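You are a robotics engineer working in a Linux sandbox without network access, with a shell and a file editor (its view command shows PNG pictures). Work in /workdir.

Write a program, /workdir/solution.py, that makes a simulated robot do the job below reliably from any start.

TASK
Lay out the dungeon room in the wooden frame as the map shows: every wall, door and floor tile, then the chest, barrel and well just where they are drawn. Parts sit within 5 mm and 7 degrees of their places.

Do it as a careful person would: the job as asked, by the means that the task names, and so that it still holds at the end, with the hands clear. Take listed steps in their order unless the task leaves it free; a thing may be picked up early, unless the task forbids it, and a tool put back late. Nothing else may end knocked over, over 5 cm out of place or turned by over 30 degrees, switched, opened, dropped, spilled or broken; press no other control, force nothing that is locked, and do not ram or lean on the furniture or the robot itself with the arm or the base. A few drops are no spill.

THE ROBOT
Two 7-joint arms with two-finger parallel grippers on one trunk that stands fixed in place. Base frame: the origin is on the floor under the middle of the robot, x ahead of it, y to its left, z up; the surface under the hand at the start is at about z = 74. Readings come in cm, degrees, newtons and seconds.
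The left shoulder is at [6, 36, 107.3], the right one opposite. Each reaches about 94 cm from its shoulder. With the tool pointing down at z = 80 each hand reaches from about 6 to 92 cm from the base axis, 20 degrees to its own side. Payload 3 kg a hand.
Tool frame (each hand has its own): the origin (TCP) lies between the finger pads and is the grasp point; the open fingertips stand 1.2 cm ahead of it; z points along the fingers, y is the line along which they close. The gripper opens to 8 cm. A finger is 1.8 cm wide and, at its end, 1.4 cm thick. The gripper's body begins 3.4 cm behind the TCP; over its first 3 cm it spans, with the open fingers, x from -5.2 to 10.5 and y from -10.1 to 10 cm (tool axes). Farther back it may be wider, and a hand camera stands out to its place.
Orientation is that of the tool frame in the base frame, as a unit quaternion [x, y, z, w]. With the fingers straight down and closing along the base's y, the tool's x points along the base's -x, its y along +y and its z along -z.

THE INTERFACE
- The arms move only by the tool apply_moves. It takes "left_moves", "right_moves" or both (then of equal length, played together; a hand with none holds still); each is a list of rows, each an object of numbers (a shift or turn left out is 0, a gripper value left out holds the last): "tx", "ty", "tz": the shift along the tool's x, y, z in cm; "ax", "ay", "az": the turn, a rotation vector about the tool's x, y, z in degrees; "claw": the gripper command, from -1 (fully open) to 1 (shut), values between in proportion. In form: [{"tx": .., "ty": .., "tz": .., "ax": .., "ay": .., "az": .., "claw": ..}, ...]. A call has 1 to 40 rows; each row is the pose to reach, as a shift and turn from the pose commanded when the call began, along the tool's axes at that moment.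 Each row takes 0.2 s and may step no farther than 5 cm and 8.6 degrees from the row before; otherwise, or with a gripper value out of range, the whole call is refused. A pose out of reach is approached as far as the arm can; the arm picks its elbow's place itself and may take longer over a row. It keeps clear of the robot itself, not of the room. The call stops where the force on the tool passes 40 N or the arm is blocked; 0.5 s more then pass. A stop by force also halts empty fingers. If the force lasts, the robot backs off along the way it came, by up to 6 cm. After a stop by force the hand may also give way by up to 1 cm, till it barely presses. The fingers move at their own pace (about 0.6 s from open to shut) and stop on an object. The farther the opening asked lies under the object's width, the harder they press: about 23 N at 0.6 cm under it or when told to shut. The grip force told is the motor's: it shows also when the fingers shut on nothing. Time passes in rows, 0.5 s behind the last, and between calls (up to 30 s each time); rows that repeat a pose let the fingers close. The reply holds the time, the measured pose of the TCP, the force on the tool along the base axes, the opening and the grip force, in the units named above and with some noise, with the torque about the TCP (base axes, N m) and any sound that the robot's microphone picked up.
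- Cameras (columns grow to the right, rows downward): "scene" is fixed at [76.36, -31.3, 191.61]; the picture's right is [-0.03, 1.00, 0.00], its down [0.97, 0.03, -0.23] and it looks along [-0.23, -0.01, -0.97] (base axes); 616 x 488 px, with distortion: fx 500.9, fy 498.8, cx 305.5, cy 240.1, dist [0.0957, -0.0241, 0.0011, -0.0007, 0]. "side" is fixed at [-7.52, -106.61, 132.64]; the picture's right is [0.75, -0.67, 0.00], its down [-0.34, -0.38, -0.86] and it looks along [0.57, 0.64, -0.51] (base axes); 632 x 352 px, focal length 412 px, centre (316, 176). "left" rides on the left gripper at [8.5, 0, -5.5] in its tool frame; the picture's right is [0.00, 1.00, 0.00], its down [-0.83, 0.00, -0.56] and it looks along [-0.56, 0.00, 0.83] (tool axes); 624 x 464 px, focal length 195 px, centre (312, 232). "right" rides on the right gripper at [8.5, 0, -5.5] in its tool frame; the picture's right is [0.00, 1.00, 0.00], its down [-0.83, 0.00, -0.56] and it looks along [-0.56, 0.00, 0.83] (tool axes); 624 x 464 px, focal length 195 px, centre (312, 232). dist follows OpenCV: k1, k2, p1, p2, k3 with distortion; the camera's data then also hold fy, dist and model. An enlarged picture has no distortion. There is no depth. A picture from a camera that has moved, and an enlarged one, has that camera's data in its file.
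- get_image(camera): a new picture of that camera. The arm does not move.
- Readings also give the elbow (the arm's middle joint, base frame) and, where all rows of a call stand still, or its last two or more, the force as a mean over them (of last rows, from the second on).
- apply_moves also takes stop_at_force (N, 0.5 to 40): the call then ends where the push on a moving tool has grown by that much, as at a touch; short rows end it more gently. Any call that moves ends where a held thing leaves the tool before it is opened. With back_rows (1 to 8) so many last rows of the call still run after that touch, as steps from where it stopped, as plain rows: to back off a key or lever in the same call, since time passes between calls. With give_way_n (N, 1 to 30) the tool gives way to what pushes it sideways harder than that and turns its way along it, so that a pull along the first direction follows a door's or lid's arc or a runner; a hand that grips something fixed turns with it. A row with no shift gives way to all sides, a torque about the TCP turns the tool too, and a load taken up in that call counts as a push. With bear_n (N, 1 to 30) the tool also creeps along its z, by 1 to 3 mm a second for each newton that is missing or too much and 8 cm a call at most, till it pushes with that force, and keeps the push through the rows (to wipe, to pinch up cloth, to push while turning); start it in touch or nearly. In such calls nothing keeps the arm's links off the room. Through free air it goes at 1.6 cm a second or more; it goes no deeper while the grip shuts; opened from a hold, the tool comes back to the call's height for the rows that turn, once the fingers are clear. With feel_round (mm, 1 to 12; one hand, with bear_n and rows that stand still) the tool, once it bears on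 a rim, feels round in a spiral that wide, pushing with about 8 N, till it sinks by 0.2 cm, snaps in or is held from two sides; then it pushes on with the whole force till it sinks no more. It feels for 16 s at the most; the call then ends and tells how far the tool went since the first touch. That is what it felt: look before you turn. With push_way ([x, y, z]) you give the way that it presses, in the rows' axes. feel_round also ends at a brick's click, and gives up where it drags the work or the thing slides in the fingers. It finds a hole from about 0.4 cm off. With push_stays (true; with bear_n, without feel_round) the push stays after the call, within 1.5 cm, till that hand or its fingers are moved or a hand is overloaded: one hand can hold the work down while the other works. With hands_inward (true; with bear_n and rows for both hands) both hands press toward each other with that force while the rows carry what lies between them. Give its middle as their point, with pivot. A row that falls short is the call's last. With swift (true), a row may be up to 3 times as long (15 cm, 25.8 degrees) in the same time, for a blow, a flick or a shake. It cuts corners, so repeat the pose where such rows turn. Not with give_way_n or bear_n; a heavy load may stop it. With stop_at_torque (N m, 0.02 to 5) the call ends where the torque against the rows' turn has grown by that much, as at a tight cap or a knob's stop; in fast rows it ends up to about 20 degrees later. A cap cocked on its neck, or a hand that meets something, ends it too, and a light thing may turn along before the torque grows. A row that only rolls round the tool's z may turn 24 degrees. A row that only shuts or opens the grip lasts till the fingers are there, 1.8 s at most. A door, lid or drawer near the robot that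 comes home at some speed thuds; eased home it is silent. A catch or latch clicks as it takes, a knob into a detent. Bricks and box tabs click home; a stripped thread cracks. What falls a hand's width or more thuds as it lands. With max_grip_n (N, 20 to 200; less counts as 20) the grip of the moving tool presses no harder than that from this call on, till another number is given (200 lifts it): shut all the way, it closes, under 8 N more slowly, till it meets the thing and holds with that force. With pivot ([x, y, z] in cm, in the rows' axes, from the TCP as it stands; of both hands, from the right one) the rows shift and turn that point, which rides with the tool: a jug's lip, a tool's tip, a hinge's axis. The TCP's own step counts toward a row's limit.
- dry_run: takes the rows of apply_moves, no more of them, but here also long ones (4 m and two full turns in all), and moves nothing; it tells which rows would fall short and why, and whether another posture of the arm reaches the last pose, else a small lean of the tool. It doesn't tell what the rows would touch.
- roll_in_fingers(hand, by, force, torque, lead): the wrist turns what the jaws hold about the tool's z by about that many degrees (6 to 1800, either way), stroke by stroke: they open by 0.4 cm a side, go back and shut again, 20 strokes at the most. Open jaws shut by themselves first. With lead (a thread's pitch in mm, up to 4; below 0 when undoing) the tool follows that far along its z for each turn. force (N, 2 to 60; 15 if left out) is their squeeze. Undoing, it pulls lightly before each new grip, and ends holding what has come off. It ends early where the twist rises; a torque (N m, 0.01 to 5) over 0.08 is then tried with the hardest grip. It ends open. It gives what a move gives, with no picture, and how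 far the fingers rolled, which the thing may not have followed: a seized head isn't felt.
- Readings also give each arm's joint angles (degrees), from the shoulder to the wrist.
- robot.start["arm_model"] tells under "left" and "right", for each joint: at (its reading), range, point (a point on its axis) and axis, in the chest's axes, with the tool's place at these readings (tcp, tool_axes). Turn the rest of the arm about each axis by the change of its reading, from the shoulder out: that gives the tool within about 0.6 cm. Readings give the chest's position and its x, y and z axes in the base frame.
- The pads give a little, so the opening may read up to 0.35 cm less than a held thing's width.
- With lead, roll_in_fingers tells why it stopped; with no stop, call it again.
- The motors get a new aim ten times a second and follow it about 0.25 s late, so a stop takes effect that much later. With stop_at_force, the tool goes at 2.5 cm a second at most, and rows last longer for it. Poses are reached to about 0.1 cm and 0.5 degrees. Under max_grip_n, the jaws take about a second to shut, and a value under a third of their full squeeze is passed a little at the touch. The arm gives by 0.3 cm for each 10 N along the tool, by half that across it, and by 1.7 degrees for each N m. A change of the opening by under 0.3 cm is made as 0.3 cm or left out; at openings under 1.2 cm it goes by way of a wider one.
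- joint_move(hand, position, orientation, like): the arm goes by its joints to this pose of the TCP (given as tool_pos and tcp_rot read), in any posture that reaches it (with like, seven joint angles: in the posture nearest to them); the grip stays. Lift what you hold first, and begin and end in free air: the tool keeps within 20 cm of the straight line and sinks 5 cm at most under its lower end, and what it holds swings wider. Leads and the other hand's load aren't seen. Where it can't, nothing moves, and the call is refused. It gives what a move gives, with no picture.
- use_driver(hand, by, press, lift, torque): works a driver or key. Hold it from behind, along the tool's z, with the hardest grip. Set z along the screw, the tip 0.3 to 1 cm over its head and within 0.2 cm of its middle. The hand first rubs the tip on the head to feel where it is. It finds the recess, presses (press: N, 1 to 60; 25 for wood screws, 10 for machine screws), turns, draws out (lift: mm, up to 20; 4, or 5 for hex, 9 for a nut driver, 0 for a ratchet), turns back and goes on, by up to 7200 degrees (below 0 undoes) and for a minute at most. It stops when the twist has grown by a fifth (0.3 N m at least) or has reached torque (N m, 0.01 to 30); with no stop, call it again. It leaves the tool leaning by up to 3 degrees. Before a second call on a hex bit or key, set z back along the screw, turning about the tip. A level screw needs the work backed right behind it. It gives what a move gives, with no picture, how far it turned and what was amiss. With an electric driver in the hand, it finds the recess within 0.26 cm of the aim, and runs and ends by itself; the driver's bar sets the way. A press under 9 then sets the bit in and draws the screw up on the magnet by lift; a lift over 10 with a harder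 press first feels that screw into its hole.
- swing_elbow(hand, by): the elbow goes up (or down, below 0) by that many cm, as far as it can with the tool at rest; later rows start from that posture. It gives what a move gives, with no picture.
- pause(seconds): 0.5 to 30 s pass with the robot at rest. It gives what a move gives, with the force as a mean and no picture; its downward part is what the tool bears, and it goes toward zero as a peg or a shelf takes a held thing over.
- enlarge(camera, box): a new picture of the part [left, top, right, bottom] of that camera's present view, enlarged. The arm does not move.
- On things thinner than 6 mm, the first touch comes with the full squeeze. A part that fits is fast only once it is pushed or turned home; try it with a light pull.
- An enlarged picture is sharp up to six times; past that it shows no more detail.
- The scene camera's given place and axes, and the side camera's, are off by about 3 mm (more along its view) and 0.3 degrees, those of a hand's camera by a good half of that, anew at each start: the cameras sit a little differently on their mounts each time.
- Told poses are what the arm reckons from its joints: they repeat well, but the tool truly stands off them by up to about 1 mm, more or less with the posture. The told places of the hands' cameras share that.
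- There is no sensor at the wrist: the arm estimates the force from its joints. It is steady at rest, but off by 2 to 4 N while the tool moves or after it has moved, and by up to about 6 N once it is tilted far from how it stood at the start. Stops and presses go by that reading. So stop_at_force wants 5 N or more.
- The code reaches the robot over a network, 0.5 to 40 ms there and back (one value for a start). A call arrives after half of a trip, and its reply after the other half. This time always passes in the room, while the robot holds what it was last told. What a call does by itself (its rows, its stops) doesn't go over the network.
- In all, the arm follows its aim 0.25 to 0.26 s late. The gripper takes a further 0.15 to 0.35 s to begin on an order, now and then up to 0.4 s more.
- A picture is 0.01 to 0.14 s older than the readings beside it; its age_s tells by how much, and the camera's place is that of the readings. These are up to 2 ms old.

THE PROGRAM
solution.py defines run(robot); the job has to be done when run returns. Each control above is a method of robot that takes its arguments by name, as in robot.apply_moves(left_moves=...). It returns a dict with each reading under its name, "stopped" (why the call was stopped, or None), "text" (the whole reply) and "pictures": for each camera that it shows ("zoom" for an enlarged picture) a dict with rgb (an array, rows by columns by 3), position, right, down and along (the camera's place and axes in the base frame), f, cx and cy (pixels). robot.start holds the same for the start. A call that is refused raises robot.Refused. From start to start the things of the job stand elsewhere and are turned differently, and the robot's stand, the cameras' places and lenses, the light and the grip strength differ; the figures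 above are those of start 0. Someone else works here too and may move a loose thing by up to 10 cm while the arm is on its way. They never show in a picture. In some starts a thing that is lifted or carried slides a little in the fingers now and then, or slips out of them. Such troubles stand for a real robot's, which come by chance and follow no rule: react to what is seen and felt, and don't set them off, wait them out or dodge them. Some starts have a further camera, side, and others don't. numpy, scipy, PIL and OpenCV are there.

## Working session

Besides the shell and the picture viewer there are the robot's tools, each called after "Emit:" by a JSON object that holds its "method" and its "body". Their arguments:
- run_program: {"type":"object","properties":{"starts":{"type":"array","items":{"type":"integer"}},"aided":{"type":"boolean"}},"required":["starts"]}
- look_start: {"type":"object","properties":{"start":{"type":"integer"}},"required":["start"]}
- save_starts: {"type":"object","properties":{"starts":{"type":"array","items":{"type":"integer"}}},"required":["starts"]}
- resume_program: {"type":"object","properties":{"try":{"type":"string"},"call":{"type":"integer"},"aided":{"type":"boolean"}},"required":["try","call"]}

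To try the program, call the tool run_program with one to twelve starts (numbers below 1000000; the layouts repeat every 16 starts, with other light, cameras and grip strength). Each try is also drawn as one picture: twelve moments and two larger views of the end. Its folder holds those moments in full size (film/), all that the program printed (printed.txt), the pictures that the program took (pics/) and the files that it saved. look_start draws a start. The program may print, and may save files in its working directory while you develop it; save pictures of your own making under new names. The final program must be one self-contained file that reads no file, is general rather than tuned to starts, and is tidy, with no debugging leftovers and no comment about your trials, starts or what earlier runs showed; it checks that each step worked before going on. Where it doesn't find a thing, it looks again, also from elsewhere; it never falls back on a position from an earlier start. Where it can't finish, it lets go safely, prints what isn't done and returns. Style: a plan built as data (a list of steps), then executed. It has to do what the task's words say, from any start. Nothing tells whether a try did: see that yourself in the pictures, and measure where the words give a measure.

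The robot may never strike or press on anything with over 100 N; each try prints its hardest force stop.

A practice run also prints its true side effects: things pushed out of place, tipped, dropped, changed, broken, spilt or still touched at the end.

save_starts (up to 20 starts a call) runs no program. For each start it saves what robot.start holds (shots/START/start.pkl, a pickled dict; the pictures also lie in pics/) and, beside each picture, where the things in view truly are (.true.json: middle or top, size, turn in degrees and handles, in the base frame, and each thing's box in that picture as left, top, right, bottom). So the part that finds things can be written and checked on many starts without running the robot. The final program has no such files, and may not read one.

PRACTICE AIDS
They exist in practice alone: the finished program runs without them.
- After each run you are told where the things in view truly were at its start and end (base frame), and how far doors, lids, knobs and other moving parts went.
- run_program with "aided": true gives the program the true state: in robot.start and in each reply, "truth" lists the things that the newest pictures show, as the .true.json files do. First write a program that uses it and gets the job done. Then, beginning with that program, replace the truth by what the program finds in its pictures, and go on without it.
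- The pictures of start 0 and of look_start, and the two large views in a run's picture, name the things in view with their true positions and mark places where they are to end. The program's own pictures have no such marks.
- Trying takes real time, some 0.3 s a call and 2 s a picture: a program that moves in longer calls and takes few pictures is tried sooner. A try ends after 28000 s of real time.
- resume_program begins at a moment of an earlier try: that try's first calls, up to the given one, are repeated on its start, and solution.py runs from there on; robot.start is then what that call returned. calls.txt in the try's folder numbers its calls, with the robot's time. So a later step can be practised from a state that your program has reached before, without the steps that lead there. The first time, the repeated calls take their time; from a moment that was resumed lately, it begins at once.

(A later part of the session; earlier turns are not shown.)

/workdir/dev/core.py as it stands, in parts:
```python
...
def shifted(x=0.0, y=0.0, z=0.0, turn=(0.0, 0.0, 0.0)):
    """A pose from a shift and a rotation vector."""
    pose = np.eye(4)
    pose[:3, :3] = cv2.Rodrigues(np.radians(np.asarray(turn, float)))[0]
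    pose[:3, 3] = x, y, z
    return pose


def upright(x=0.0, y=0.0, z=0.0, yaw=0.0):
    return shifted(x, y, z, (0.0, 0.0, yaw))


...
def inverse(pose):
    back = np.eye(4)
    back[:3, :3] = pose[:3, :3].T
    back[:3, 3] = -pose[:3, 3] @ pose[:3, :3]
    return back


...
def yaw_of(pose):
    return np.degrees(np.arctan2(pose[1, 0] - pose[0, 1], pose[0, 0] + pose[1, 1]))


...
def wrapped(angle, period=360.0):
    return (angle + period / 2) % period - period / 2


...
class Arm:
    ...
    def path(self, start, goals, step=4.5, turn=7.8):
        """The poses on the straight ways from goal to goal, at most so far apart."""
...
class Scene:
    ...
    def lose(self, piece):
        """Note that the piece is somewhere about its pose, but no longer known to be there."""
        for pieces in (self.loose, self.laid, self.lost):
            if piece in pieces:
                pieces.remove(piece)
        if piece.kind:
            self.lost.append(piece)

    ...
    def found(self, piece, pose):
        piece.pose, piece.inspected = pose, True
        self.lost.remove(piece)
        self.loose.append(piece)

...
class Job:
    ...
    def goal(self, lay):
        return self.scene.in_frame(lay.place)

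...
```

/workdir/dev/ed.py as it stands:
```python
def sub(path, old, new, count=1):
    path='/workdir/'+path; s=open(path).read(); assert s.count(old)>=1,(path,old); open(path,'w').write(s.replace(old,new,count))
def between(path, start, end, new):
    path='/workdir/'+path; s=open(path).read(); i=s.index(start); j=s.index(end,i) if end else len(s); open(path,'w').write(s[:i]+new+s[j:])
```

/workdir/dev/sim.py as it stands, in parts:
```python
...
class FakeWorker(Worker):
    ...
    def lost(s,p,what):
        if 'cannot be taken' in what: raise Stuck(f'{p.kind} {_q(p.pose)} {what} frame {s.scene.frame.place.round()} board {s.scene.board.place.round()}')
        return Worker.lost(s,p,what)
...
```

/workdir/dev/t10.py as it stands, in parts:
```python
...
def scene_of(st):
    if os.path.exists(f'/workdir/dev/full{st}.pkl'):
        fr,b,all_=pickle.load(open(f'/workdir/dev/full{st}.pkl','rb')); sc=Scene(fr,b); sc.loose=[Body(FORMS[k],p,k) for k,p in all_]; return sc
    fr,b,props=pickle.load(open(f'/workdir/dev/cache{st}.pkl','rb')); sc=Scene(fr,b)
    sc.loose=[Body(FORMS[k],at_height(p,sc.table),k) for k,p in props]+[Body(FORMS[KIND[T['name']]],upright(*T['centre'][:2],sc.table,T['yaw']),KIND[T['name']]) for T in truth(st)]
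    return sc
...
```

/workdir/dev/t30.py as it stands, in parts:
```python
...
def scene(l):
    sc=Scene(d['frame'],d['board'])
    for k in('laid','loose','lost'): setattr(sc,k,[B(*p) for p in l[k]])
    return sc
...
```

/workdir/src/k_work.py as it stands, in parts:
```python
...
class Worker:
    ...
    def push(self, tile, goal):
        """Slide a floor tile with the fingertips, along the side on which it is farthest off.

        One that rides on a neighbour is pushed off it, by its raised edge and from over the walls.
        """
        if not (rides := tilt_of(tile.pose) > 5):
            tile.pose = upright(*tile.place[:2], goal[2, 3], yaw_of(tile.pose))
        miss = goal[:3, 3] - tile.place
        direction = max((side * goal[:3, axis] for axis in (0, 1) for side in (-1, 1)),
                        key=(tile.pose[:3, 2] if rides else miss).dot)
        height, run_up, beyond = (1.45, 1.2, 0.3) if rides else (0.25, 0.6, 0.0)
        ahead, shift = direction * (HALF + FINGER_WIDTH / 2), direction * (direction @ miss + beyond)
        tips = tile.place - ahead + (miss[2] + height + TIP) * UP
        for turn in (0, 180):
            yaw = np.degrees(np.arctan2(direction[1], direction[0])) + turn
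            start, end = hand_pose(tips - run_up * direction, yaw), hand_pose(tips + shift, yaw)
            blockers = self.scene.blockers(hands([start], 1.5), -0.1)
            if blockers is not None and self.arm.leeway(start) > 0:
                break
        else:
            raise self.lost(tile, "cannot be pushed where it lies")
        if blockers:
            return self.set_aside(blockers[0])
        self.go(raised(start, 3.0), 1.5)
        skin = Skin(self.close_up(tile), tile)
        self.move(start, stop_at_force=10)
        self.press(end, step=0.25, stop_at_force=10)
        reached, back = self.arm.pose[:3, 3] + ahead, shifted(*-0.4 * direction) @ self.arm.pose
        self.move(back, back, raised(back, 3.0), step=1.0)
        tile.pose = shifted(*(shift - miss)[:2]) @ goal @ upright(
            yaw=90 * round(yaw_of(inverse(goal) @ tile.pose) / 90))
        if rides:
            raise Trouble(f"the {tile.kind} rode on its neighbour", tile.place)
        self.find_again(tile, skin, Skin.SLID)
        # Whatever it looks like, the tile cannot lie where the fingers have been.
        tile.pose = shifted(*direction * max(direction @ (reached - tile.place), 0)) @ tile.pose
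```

```bash
cd /workdir && cat > /tmp/e6.py <<'E'
import sys; sys.path.insert(0,'/workdir/dev')
from ed import *
sub('src/k_work.py','''        miss = goal[:3, 3] - tile.place
        direction''','''        miss, askew = goal[:3, 3] - tile.place, wrapped(yaw_of(inverse(goal) @ tile.pose), 90)
        direction''')
sub('src/k_work.py','''(1.45, 1.2, 0.3) if rides else (0.25, 0.6, 0.0)
''','''(1.45, 1.2, 0.3) if rides else (0.25, 0.6 + abs(askew) / 25, 0.0)
''')
sub('src/k_work.py','''        else:
            raise self.lost(tile, "cannot be pushed where it lies")
        if blockers:''','''        else:
            self.scene.lose(tile)
            self.scene.found(tile, tile.pose)
            blockers = [tile]
        if blockers:''')
sub('src/k_work.py','''        One that rides on a neighbour is pushed off it, by its raised edge and from over the walls.
''','''        One that rides on a neighbour is pushed off it, by its raised edge and from over the walls.
        One that the fingers cannot get behind is taken out again.
''')
sub('src/k_work.py','''        tile.pose = shifted(*(shift - miss)[:2]) @ goal @ upright(
            yaw=90 * round(yaw_of(inverse(goal) @ tile.pose) / 90))
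''','''        tile.pose = upright(*(tile.place + shift)[:2], goal[2, 3], yaw_of(tile.pose) - askew)
''')
E
python /tmp/e6.py; sed -n '/def push/,$p' src/k_work.py; python dev/sim.py "[235]" 0.3; grep -A4 "DROPPED flagstone" /tmp/sim/235.txt | cut -c1-130 | head
```

```text
    def push(self, tile, goal):
        """Slide a floor tile with the fingertips, along the side on which it is farthest off.

        One that rides on a neighbour is pushed off it, by its raised edge and from over the walls.
        One that the fingers cannot get behind is taken out again.
        """
        if not (rides := tilt_of(tile.pose) > 5):
            tile.pose = upright(*tile.place[:2], goal[2, 3], yaw_of(tile.pose))
        miss, askew = goal[:3, 3] - tile.place, wrapped(yaw_of(inverse(goal) @ tile.pose), 90)
        direction = max((side * goal[:3, axis] for axis in (0, 1) for side in (-1, 1)),
                        key=(tile.pose[:3, 2] if rides else miss).dot)
        height, run_up, beyond = (1.45, 1.2, 0.3) if rides else (0.25, 0.6 + abs(askew) / 25, 0.0)
        ahead, shift = direction * (HALF + FINGER_WIDTH / 2), direction * (direction @ miss + beyond)
        tips = tile.place - ahead + (miss[2] + height + TIP) * UP
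        for turn in (0, 180):
            yaw = np.degrees(np.arctan2(direction[1], direction[0])) + turn
            start, end = hand_pose(tips - run_up * direction, yaw), hand_pose(tips + shift, yaw)
            blockers = self.scene.blockers(hands([start], 1.5), -0.1)
            if blockers is not None and self.arm.leeway(start) > 0:
                break
        else:
            self.scene.lose(tile)
            self.scene.found(tile, tile.pose)
            blockers = [tile]
        if blockers:
            return self.set_aside(blockers[0])
        self.go(raised(start, 3.0), 1.5)
        skin = Skin(self.close_up(tile), tile)
        self.move(start, stop_at_force=10)
        self.press(end, step=0.25, stop_at_force=10)
        reached, back = self.arm.pose[:3, 3] + ahead, shifted(*-0.4 * direction) @ self.arm.pose
        self.move(back, back, raised(back, 3.0), step=1.0)
        tile.pose = upright(*(tile.place + shift)[:2], goal[2, 3], yaw_of(tile.pose) - askew)
        if rides:
            raise Trouble(f"the {tile.kind} rode on its neighbour", tile.place)
        self.find_again(tile, skin, Skin.SLID)
        # Whatever it looks like, the tile cannot lie where the fingers have been.
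        tile.pose = shifted(*direction * max(direction @ (reached - tile.place), 0)) @ tile.pose
235 start91 ok moves 44 drops 13 most tries (8, 'picking up what fell') 50s {}
  DROPPED flagstone (57.2,-37.0,75.0 y11 t0)
TROUBLE the flagstone at (-2.5, 2.5): the flagstone slipped
 MOVE flagstone (63.3,-81.5,74.1 y-12 t0) hand [  -0.    0. -102.] -> (58.7,-41.6,75.0 y-0 t0) [ -0.   0. -90.] 
  DROPPED flagstone (61.9,-83.9,74.1 y-157 t0)
TROUBLE the flagstone at (-2.5, -2.5): the flagstone slipped
 MOVE flagstone (61.9,-83.9,74.1 y-157 t0) hand [ 0. -0. 23.] -> (58.7,-41.6,75.0 y-90 t0) [ 0. -0. 90.] 
 MOVE wall (59.1,-52.8,74.1 y109 t0) hand [ -0.  -0. -71.] -> (68.8,-39.4,75.0 y-90 t0) [ 0. -0. 90.] 
  DROPPED wall (59.9,-52.4,74.1 y-28 t0)
```

```bash
cd /workdir && ls && wc -l src/*.py && cat dev/mk.sh && awk 'length>115 {print FILENAME": "FNR": "length}' src/*.py
```

```text
dev
log.txt
pics
runs
shots
solution.py
src
start0
   157 src/a_base.py
   301 src/b_models.py
   143 src/c_arm.py
   162 src/d_view.py
   160 src/e_frame.py
   197 src/f_sight.py
    81 src/g_paint.py
    90 src/g_skin.py
   146 src/g_stereo.py
   250 src/h_scene.py
   288 src/i_moves.py
   138 src/j_plan.py
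   377 src/k_work.py
   158 src/l_job.py
  2648 total
#!/bin/sh
cd /workdir; cat src/*.py dev/wrap.py > solution.py; cat src/*.py > dev/core.py; python -c "import ast;ast.parse(open('solution.py').read())"; wc -l dev/core.py
src/h_scene.py: 201: 118
src/i_moves.py: 78: 116
```

```bash
cd /workdir && cat src/a_base.py src/b_models.py src/c_arm.py
```

```text
"""Lay out the dungeon room in the wooden frame as the map shows it.

The right hand does the work and its camera does the looking. The program measures the frame,
reads the map, builds a list of steps from it and executes them, checking each one by sight.
Lengths are in cm, angles in degrees, poses are 4 x 4 matrices in the base frame.
"""

import itertools
from collections import Counter
from contextlib import suppress
from copy import copy
from dataclasses import dataclass, field
from functools import cached_property, lru_cache
from operator import attrgetter, itemgetter

import cv2
import numpy as np
from scipy.ndimage import gaussian_filter1d, grey_closing, maximum_filter1d
from scipy.optimize import least_squares
from scipy.sparse import coo_matrix
from scipy.sparse.csgraph import dijkstra
from scipy.spatial import ConvexHull, KDTree
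from scipy.spatial.transform import Rotation


class Trouble(Exception):
    """A step went wrong in a way that a new look and a new attempt may mend."""

    def __init__(self, reason, place=None):
        super().__init__(reason)
        self.place = place      # where things may no longer be as they are thought to be


class Stuck(Exception):
    """The job cannot go on."""


# ---------------------------------------------------------------------------- geometry

UP = np.array([0.0, 0.0, 1.0])
first_item = itemgetter(0)


def shifted(x=0.0, y=0.0, z=0.0, turn=(0.0, 0.0, 0.0)):
    """A pose from a shift and a rotation vector."""
    pose = np.eye(4)
    pose[:3, :3] = cv2.Rodrigues(np.radians(np.asarray(turn, float)))[0]
    pose[:3, 3] = x, y, z
    return pose


def upright(x=0.0, y=0.0, z=0.0, yaw=0.0):
    return shifted(x, y, z, (0.0, 0.0, yaw))


def raised(pose, height):
    return shifted(z=height) @ pose


def at_height(pose, z):
    return raised(pose, z - pose[2, 3])


def about(point, motion):
    """The motion, made about a point instead of the origin."""
    return shifted(*point) @ motion @ shifted(*np.negative(point))


def inverse(pose):
    back = np.eye(4)
    back[:3, :3] = pose[:3, :3].T
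    back[:3, 3] = -pose[:3, 3] @ pose[:3, :3]
    return back


def carried(pose, points):
    return np.asarray(points) @ pose[:3, :3].T + pose[:3, 3]


def turn_of(pose):
    return Rotation.from_matrix(pose[:3, :3]).as_rotvec(degrees=True)


def yaw_of(pose):
    return np.degrees(np.arctan2(pose[1, 0] - pose[0, 1], pose[0, 0] + pose[1, 1]))


def tilt_of(pose):
    return np.degrees(np.arccos(np.clip(pose[2, 2], -1, 1)))


def wrapped(angle, period=360.0):
    return (angle + period / 2) % period - period / 2


def length(vector):
    return np.linalg.norm(vector, axis=-1)


def unit(vector):
    return vector / (length(vector)[..., None] + 1e-12)


def spaced(low, high, step):
    return np.linspace(low, high, int(np.ceil((high - low) / step - 1e-9)) + 1)


def lattice(*axes):
    return np.stack(np.meshgrid(*axes, indexing="ij"), -1).reshape(-1, len(axes))


def box(xs, ys, zs):
    """A box as its lowest and its highest corner."""
    return np.array([sorted(xs), sorted(ys), sorted(zs)], float).T


def corners(block, bevel=0.0):
    """The vertices of a box whose edges are bevelled."""
    if not bevel:
        return lattice(*block.T)
    insets = [np.outer([1, -1], 1 - axis) * bevel for axis in np.eye(3)]
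    return np.vstack([lattice(*(block + inset).T) for inset in insets])


def surface(block, step, faces=1):
    """Points on a box that lie on at least so many of its faces: 2 gives its edges."""
    points = lattice(*(spaced(low, high, step) for low, high in block.T))
    return points[(np.isclose(points, block[0]) | np.isclose(points, block[1])).sum(1) >= faces]


def grown(block, margin):
    return block + np.array([[-margin], [margin]])


def gaps_to_boxes(points, blocks):
    """The distance from each point to the nearest box; negative inside."""
    beyond = np.maximum(blocks[:, None, 0] - points, points - blocks[:, None, 1])
    return (length(np.maximum(beyond, 0)) + np.minimum(beyond.max(-1), 0)).min(0)


def joined(lists):
    return list(itertools.chain.from_iterable(lists))


def spread_out(places, merits, apart, count):
    """The indices of the best places, no two of them nearer than apart."""
    merits, best = np.array(merits, float), []
    while len(best) < count and merits.max(initial=-np.inf) > -np.inf:
        best.append(merits.argmax())
        merits[length(places - places[best[-1]]) < apart] = -np.inf
    return best


def revolved(profile):
    angles = np.radians(np.arange(0, 360, 15))
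    return np.array([(r * np.cos(a), r * np.sin(a), z) for r, z in profile for a in angles])


# ---------------------------------------------------------------------------- shapes

TIP = 1.2                   # the fingertips stand this far ahead of the TCP
FINGER_WIDTH = 1.8
WIDE_OPEN = 8.0
PLAY = 0.55                 # between an open finger and the piece
GRAIN = 0.25                # the spacing of points on surfaces
FINGERS_DOWN = shifted(turn=(0, 180, 0))


def hand_pose(place, yaw=0.0, lean=0.0):
    """Fingers down; at yaw 0 the camera is on the robot's side and a lean lifts the fingers away."""
    return upright(*place, yaw) @ FINGERS_DOWN @ shifted(turn=(0, -lean, 0))


@dataclass(eq=False)
class Grasp:
    """A way to hold a piece. To gain reach, the hand may come to it askew or off centre."""
    pose: np.ndarray        # of the hand, in the axes of the piece that it holds
    width: float
    cost: float
    skew: float = 0.0       # the shutting fingers tip the piece by this much
    sweep: int = 0          # +1 or -1: one wide open finger draws the piece to the middle

    @property
    def square(self):
        return not (self.skew or self.sweep)

    @property
    def opening(self):
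        return WIDE_OPEN if self.sweep else self.width + 2 * PLAY + abs(self.skew) / 30

    @property
    def approach(self):
        """What grasps have in common that differ only in the place of the fingertips."""
        return tuple(self.pose[:3, 1:3].round(2).flat)

    @cached_property
    def before(self):
        """The hand's pose by the piece at rest."""
        if self.square:
            return self.pose
        aside = self.sweep * ((WIDE_OPEN - self.width) / 2 - PLAY - abs(self.skew) / 60)
        pose = self.pose @ about((0, 0, TIP), shifted(turn=(self.skew, 0, 0))) @ shifted(y=aside)
        tips = carried(pose, np.vstack([corners(part) for part in finger_boxes(self.opening)]))
        return raised(pose, max(0.2 - tips[:, 2].min(), 0))


def pinch(point, closing, width, cost=0.0, depth=0.0, skews=(0,), sweeps=(0,)):
    """The grasps that close along one level direction, with the fingertips so far past a point."""
    return [Grasp(hand_pose(point, closing + side, lean) @ shifted(z=depth - TIP), width,
                  cost + abs(skew) / 2 + 4 * abs(sweep), skew, sweep)
            for side in (-90, 90) for lean in np.arange(-52.5, 53, 7.5)
            for skew in skews for sweep in sweeps]


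@dataclass(eq=False)
class Form:
    """The shape of a thing. A piece has its origin under its middle."""
    blocks: list            # boxes that enclose it
    solids: list = ()       # convex parts that make its outline in a picture
    period: float = 360     # the least turn about the vertical that leaves it alike; 0 if round
    grasps: list = ()       # for when it stands upright
    zones: list = ()        # (axis, box): parts that can be pinched along that axis, any way up
    has_top: bool = True    # whether its two ends differ

    @cached_property
    def edges(self):
        return np.vstack([surface(block, 0.6, 2) for block in self.blocks])

    @cached_property
    def shell(self):
        return np.vstack([surface(block, 0.7) for block in self.blocks])

    @cached_property
    def probes(self):
        """Points a little under its surface."""
        points = np.vstack([surface(grown(block, -0.35), 1.1) for block in self.blocks])
        return points if self.period else points * (0.75, 0.75, 1)

    @cached_property
    def planes(self):
        return [ConvexHull(solid).equations for solid in self.solids]

    @cached_property
    def faces(self):
        """Points all over its surface, with the normals there."""
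        points, normals = [], []
        for solid in self.solids:
            hull = ConvexHull(solid)
            triangles = solid[hull.simplices]
            areas = length(np.cross(*(triangles[:, 1:] - triangles[:, :1]).swapaxes(0, 1)))
            chance = np.random.default_rng(0)
            picks = chance.choice(len(areas), int(hull.area / GRAIN ** 2), p=areas / areas.sum())
            points.append((chance.dirichlet((1, 1, 1), len(picks))[..., None] * triangles[picks]).sum(1))
            normals.append(hull.equations[picks, :3])
        points, normals = np.vstack(points), np.vstack(normals)
        outer = self.gaps(points + 0.03 * normals) > 0.01
        return points[outer], normals[outer]

    @cached_property
    def rests(self):
        """The poses in which it has a face on the ground, by their tilt."""
        rests = []
        for plane in ConvexHull(self.edges).equations:
            axis = np.cross(plane[:3], -UP) + (1e-6, 0, 0)
            rest = shifted(z=-plane[3], turn=unit(axis) * np.degrees(np.arccos(np.clip(-plane[2], -1, 1))))
            if all(rest[2, :3] @ other[2, :3] < 0.99 for other in rests):
                rests.append(rest)
        return sorted((rest for rest in rests if self.has_top or tilt_of(rest) < 100), key=tilt_of)

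    @cached_property
    def middle(self):
        return self.faces[0].mean(0)

    def gaps(self, points):
        """About how far the points lie outside of it."""
        return np.min([(points @ planes[:, :3].T + planes[:, 3]).max(1) for planes in self.planes], 0)

    @cached_property
    def reach(self):
        return length(self.edges).max()

    @cached_property
    def bounds(self):
        return np.array([self.edges.min(0), self.edges.max(0)])


@dataclass(eq=False)
class Body:
    form: Form
    pose: np.ndarray
    kind: str = None
    match: float = 1.0          # the share of its outline that the survey found
    doubtful: bool = False      # another form or turn would look much the same
    inspected: bool = False     # it and its surroundings have been measured from nearby
    former: list = field(default_factory=list)      # the places from which it has been taken

    @property
    def place(self):
        return self.pose[:3, 3]

    @property
    def middle(self):
        return carried(self.pose, self.form.middle)

    @property
    def edges(self):
        return carried(self.pose, self.form.edges)

    @property
    def bounds(self):
        points = np.vstack(self.solids)
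        return np.array([points.min(0), points.max(0)])

    @property
    def bottom(self):
        return self.bounds[0, 2]

    @property
    def solids(self):
        return [carried(self.pose, solid) for solid in self.form.solids]

    def gaps_to(self, points):
        return gaps_to_boxes(carried(inverse(self.pose), points), np.array(self.form.blocks))

    def gap_to(self, points):
        return self.gaps_to(points).min()

    def is_at(self, pose, sideways, upward, turn):
        """Whether it is that near to the pose, or to one in which it would look the same."""
        miss = inverse(pose) @ self.pose
        yaw = wrapped(yaw_of(miss), self.form.period or 1)
        return (length(miss[:2, 3]) < sideways and abs(miss[2, 3]) < upward
                and max(abs(yaw), tilt_of(miss)) < turn)

    def touches(self, other, margin):
        if other.gap_to(self.place[None]) > self.form.reach + margin:
            return False
        if self.gap_to(other.place[None]) > other.form.reach + margin:
            return False
        return self.gap_to(other.edges) < margin or other.gap_to(self.edges) < margin


# ---------------------------------------------------------------------------- the things

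TABLE_ABOUT = 74.0
MAT_LOW, MAT_HIGH = (18.0, -100.0), (100.0, 28.0)       # where pieces may lie

CELLS = 4
CELL = 5.17                 # pitch of the frame's grid
FRAME_INNER = 10.35         # half widths of the frame; its origin is the middle of its floor
FRAME_OUTER = 11.95
FRAME_FLOOR = 0.9           # above the table
RIM = 0.6                   # above the frame's floor
WHOLE, SIDE = (-FRAME_OUTER, FRAME_OUTER), np.array([FRAME_INNER, FRAME_OUTER])
FRAME = Form([box(WHOLE, WHOLE, (-FRAME_FLOOR, 0))]
             + [box(*spans, (0, RIM)) for side in (SIDE, -SIDE)
                for spans in ((side, WHOLE), (WHOLE, side))],
             [corners(grown(box(WHOLE, WHOLE, (-FRAME_FLOOR, RIM)), 0.15))])

PLAN_SIDE = 24.1            # the square plan on the map; the map's origin is its middle
MAP_SPAN, MAP_FOOT = (-14.5, 28.1), -15.2
MAP = Form([box(MAP_SPAN, (MAP_FOOT, -MAP_FOOT), (-13.0, 0.0))],
           [np.array([(x, y, z) for x in np.add(MAP_SPAN, (-0.3, 0.3))
                      for y, z in ((-15.7, 0.3), (15.6, 0.3), (15.6, -1.0), (-5.8, -17.2))])])

TILE = 5.08
HALF = TILE / 2
PAVING = 0.9
WALL_TOP = 5.9
WALL_MIDDLE = 1.98
WALL_THICK = 1.06
WALL_SPAN = WALL_MIDDLE + np.array([-0.5, 0.5]) * WALL_THICK

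FLOOR = box((-HALF, HALF), (-HALF, HALF), (0.0, PAVING))
NORTH_WALL = box((-HALF, HALF), WALL_SPAN, (0.0, WALL_TOP))
WEST_WALL = box(-WALL_SPAN, (-HALF, HALF), (0.0, WALL_TOP))
PAVED = [corners(box((-HALF, HALF), (-HALF, HALF), (0.0, 0.25))), corners(FLOOR, 0.2)]
NORTH_STONES, WEST_STONES = corners(NORTH_WALL, 0.15), corners(WEST_WALL, 0.15)
LID = [(x, 0.85 * np.cos(a), 1.5 + 0.6 * np.sin(a))
       for x in (-1.48, 1.48) for a in np.linspace(0, np.pi, 9)]
CHEST_BOX = box((-1.48, 1.48), (-0.85, 0.85), (0, 2.1))


def plates(*blocks):
    return [(axis, block) for block in blocks for axis in range(3)]


def diameters(width, heights):
    across = box((-width / 2, width / 2), (-0.45, 0.45), heights)
    return [(0, across), (1, across[:, [1, 0, 2]])]


SMALL = {"depth": 0.53, "skews": (0, -6, 6)}
FAR = {"skews": (0, -8, 8, -15, 15, -22, 22), "sweeps": (0, -1, 1)}
FLAT = Form(
    [FLOOR], PAVED, 90,
    joined(pinch((0, along, z), 0, TILE, cost + abs(along))
           + pinch((along, 0, z), 90, TILE, cost + abs(along))
           for z, cost in ((0.2, 0), (0.42, 1), (0.65, 2), (0.85, 3))
           for along in (0, -1, 1, -1.9, 1.9)),
    plates(FLOOR))
STRAIGHT = Form(
    [FLOOR, NORTH_WALL], PAVED + [NORTH_STONES], 360,
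    joined([pinch((0, WALL_MIDDLE, 3.9), 90, WALL_THICK), pinch((0, WALL_MIDDLE, 4.2), 0, TILE, 2)]
           + [pinch((x, WALL_MIDDLE, 4.5), 90, WALL_THICK, 3, **FAR) for x in (-1.6, 1.6)]),
    plates(FLOOR, NORTH_WALL))
CORNER = Form(
    [FLOOR, NORTH_WALL, WEST_WALL], STRAIGHT.solids + [WEST_STONES], 360,
    joined(pinch((along, WALL_MIDDLE, z), 90, WALL_THICK, cost, **more)
           + pinch((-WALL_MIDDLE, -along, z), 0, WALL_THICK, cost, **more)
           for along, z, cost, more in ((0.4, 3.9, 0, {}), (1.6, 4.4, 2, FAR))),
    plates(FLOOR, NORTH_WALL, WEST_WALL))
CHEST = Form(
    [CHEST_BOX], [np.vstack([lattice(*CHEST_BOX.T[:2], (0,)), LID])], 180,
    pinch((0, 0, 1.38), 0, 2.96, **SMALL) + pinch((0, 0, 1.38), 90, 1.7, 0.5, **SMALL),
    plates(CHEST_BOX))
BARREL = Form(
    [box((-1.05, 1.05), (-1.05, 1.05), (0, 2.75))],
    [revolved([(0.8, 0), (1.01, 0.7), (1.07, 1.38), (1.01, 2.05), (0.8, 2.75)])], 0,
    joined(pinch((0, 0, 1.38), closing, 2.14, **SMALL) for closing in range(0, 180, 10)),
    diameters(2.14, (0.85, 1.9)) + [(2, box((-0.6, 0.6), (-0.6, 0.6), (0, 2.75)))], has_top=False)
WELL = Form(
    [box((-1.6, 1.6), (-1.6, 1.6), (0, 2.0))],
    [revolved([(1.46, 0), (1.6, 0.2), (1.6, 1.8), (1.46, 2.0)])], 0,
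    joined(pinch((0, 0, 1.38), closing, 3.2, **SMALL) for closing in range(0, 180, 10)),
    diameters(3.2, (0.1, 1.9)) + [(2, box((-1.2, 1.2), (-1.2, 1.2), (0, 2.0)))])
WATER = Form(WELL.blocks, [revolved([(0.98, 1.8), (0.98, 1.82)])], 0)

FORMS = {"flagstone": FLAT, "grate": FLAT, "wall": STRAIGHT, "door": STRAIGHT,
         "corner": CORNER, "door corner": CORNER, "chest": CHEST, "barrel": BARREL, "well": WELL}
PROPS = ("chest", "barrel", "well")

HAND_BODY = [box((-2.1, 2.1), (-9.4, 9.4), (-11.6, -3.4)),
             box((-2.1, 2.1), (-10.2, 10.2), (-11.6, -4.1)),
             box((7.2, 10.9), (-1.5, 1.5), (-8.5, -4.9)),
             box((2.0, 8.0), (-0.7, 0.7), (-10.0, -6.7)),
             box((-5.3, -2.1), (-2.0, 2.0), (-8.3, -4.4)),
             box((-3.0, 3.0), (-9.0, 9.0), (-15.5, -11.0)),
             box((-4.3, 4.3), (-4.3, 4.3), (-26.0, -11.0))]
# The space through which the hand's camera sees what the fingers hold.
SIGHT = Form([box((x - 0.45, x + 0.45), (0.24 * x - 2.4, 2.4 - 0.24 * x), (0.25 - 0.73 * x, 1.15 - 0.73 * x))
              for x in spaced(3.4, 8.5, 0.85)])

PAD_STEP = 0.3
PAD = lattice(spaced(-0.75, 0.75, PAD_STEP), [0.0], spaced(-1.65, -0.15, PAD_STEP))     # from the tips


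def finger_boxes(opening):
    parts = [(0.95, 0.0, 1.45, -0.65, TIP), (1.05, 0.8, 2.0, -1.5, -0.6),
             (1.1, 1.05, 2.55, -3.4, -1.5)]
    return [box((-half, half), (side * (opening / 2 + inner), side * (opening / 2 + outer)), span)
            for half, inner, outer, *span in parts for side in (-1, 1)]


@lru_cache
def hand_form(opening):
    return Form(HAND_BODY + finger_boxes(opening))


# ---------------------------------------------------------------------------- the arm

class Arm:
    """Moves one hand to poses in the base frame."""

    SPAN = (22.0, 71.7)                 # how near to the shoulder and how far the wrist can be
    UPPER_ARM, FOREARM, FOREARM_KINK = 32.7, 39.3, 12.1
    WRIST_BACK, WRIST_ASIDE, MOST_BACKBEND = 20.7, 8.8, 24.0
    ROLL_MIDDLE, ROLL_RANGE = 45.0, 158.0
    EASY_POSTURE = [0, -15, 0, 140, 0, 55, 0]

    def __init__(self, robot, hand):
        self.robot, self.hand = robot, hand
        chest = np.array(robot.start["chest position"])
        self.shoulder = chest + robot.start["arm_model"][hand]["point"][1]
        self.home = hand_pose(self.around(45, 0, TABLE_ABOUT + 30))
        self.offset = np.zeros(3)       # from the tool's told place to where its camera puts it
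        self.note(robot.start)

    def note(self, reply):
        self.pose = np.eye(4)
        self.pose[:3, :3] = Rotation.from_quat(reply[self.hand + "_tcp_rot"]).as_matrix()
        self.pose[:3, 3] = reply[self.hand + "_tool_pos"] + self.offset
        self.opening = reply[self.hand + "_opening"]
        self.elbow = reply[self.hand + "_elbow"]
        self.joints = reply[self.hand + "_joint angles"]
        self.dropped = "left the tool" in (reply.get("stopped") or "")
        return reply.get("stopped")

    def agree_with(self, pose):
        self.offset += pose[:3, 3] - self.pose[:3, 3]
        self.pose = pose

    def bearing(self, place):
        return np.degrees(np.arctan2(place[1] - self.shoulder[1], place[0] - self.shoulder[0]))

    def around(self, radius, bearing, z):
        """The point at this distance and bearing from the shoulder."""
        return carried(upright(*self.shoulder[:2], z, bearing), (radius, 0.0, 0.0))

    def roll(self, pose):
        """About how far the last joint is wound from the middle of its range."""
        x, y, _ = (self.shoulder - pose[:3, 3]) @ pose[:3, :3]
        return wrapped(np.degrees(np.arctan2(y, x)) - self.ROLL_MIDDLE)

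    def yaw(self, pose):
        """The hand's yaw, counted the way that the last joint can wind to it."""
        about_there = self.bearing(pose[:3, 3]) + self.ROLL_MIDDLE + self.roll(pose)
        return about_there + wrapped(yaw_of(pose @ FINGERS_DOWN) - about_there)

    def angles(self, pose):
        """The hand's lean as a level rotation vector, and its yaw."""
        yaw = self.yaw(pose)
        return np.r_[turn_of(pose @ FINGERS_DOWN @ upright(yaw=-yaw))[:2], yaw]

    def wrist(self, pose):
        back = carried(pose, (0.0, 0.0, -self.WRIST_BACK))
        inward = self.shoulder - back
        return back + self.WRIST_ASIDE * unit(inward - pose[:3, 2] * (inward @ pose[:3, 2]))

    def backbend(self, pose, reach):
        """How far the hand bends up from the forearm, with the wrist there and the elbow high."""
        span = length(reach)
        cosine = (span ** 2 + self.FOREARM ** 2 - self.UPPER_ARM ** 2) / (2 * span * self.FOREARM)
        pitch = np.arcsin(reach[2] / span) - np.arccos(min(cosine, 1)) - np.radians(self.FOREARM_KINK)
        over_forearm = np.r_[-np.sin(pitch) * unit(reach[:2]), np.cos(pitch)]
        return np.degrees(np.arcsin(over_forearm @ pose[:3, 2]))

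    def leeway(self, pose):
        """Roughly how many cm the pose lies within the arm's reach."""
        reach = self.wrist(pose) - self.shoulder
        turn = min(self.ROLL_RANGE - abs(self.roll(pose)), self.MOST_BACKBEND - self.backbend(pose, reach))
        return min(length(reach) - self.SPAN[0], self.SPAN[1] - length(reach), turn / 5)

    def within_reach(self, pose, leeway):
        """The pose, shifted toward the shoulder or away from it as far as it takes to have that leeway."""
        outward = unit((pose[:3, 3] - self.shoulder) * (1, 1, 0))
        poses = (shifted(*far * outward) @ pose for far in sorted(spaced(-14, 14, 0.5), key=abs))
        return next((other for other in poses if self.leeway(other) >= leeway), pose)

    def between(self, start, goal, parts):
        """The poses at these parts of the straight way from start to goal."""
        first, last = (np.r_[pose[:3, 3], self.angles(pose)] for pose in (start, goal))
        return [shifted(x, y, z, (lean_x, lean_y, 0.0)) @ upright(yaw=yaw) @ FINGERS_DOWN
                for x, y, z, lean_x, lean_y, yaw in first + np.outer(parts, last - first)]

    def path(self, start, goals, step=4.5, turn=7.8):
        """The poses on the straight ways from goal to goal, at most so far apart."""
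        poses = []
        for start, goal in zip([start, *goals], goals):
            steps = max(length(goal[:3, 3] - start[:3, 3]) / step,
                        length(self.angles(goal) - self.angles(start)) / turn, 1)
            poses += self.between(start, goal, spaced(0, 1, 1 / steps)[1:])
        return poses

    def rows(self, poses, opening=None):
        rows, turn = [], np.zeros(3)
        for pose in poses:
            step = inverse(self.pose) @ pose
            either_way = turn_of(step) - np.outer((0, 360), unit(turn_of(step)))
            turn = either_way[length(either_way - turn).argmin()]
            rows.append(dict(zip(("tx", "ty", "tz", "ax", "ay", "az"), np.r_[step[:3, 3], turn].tolist())))
            if opening is not None:
                rows[-1]["claw"] = float(np.clip(1 - 2 * opening / WIDE_OPEN, -1, 1))
        return {self.hand + "_moves": rows}

    def reaches(self, *goals):
        """Whether the robot itself expects to get through these poses."""
        poses = self.path(self.pose, goals, 9, 15)
        return "short" not in self.robot.dry_run(**self.rows(poses))["text"]

    def move(self, *goals, opening=None, step=4.5, **options):
        """Go through the goals. Returns why it stopped early, or None."""
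        poses = self.path(self.pose, goals, step) + [goals[-1]]
        for first in range(0, len(poses), 40):
            batch = poses[first:first + 40]
            stopped = self.note(self.robot.apply_moves(**self.rows(batch, opening), **options))
            miss = inverse(batch[-1]) @ self.pose
            if stopped:
                return stopped
            if length(miss[:3, 3]) > 0.5 or length(turn_of(miss)) > 2.5:
                return "the hand fell short"
        return None

    def grip(self, opening):
        return self.note(self.robot.apply_moves(**self.rows([self.pose], opening)))

    def square_elbow(self):
        """Bring the elbow back over the arm's line if it has wandered to one side."""
        across = unit(np.cross(self.wrist(self.pose) - self.shoulder, UP))
        if abs((self.elbow - self.shoulder) @ across) > 7.0:
            self.note(self.robot.swing_elbow(hand=self.hand, by=15))

    @property
    def wound(self):
        """Whether the joints that roll the upper arm or the forearm have wound up."""
        return abs(self.joints[2]) > 80 or abs(self.joints[4]) > 110

    def unwind(self):
        turn = Rotation.from_matrix(self.home[:3, :3]).as_quat()
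        self.note(self.robot.joint_move(hand=self.hand, position=self.home[:3, 3].tolist(),
                                        orientation=turn.tolist(), like=self.EASY_POSTURE))
```

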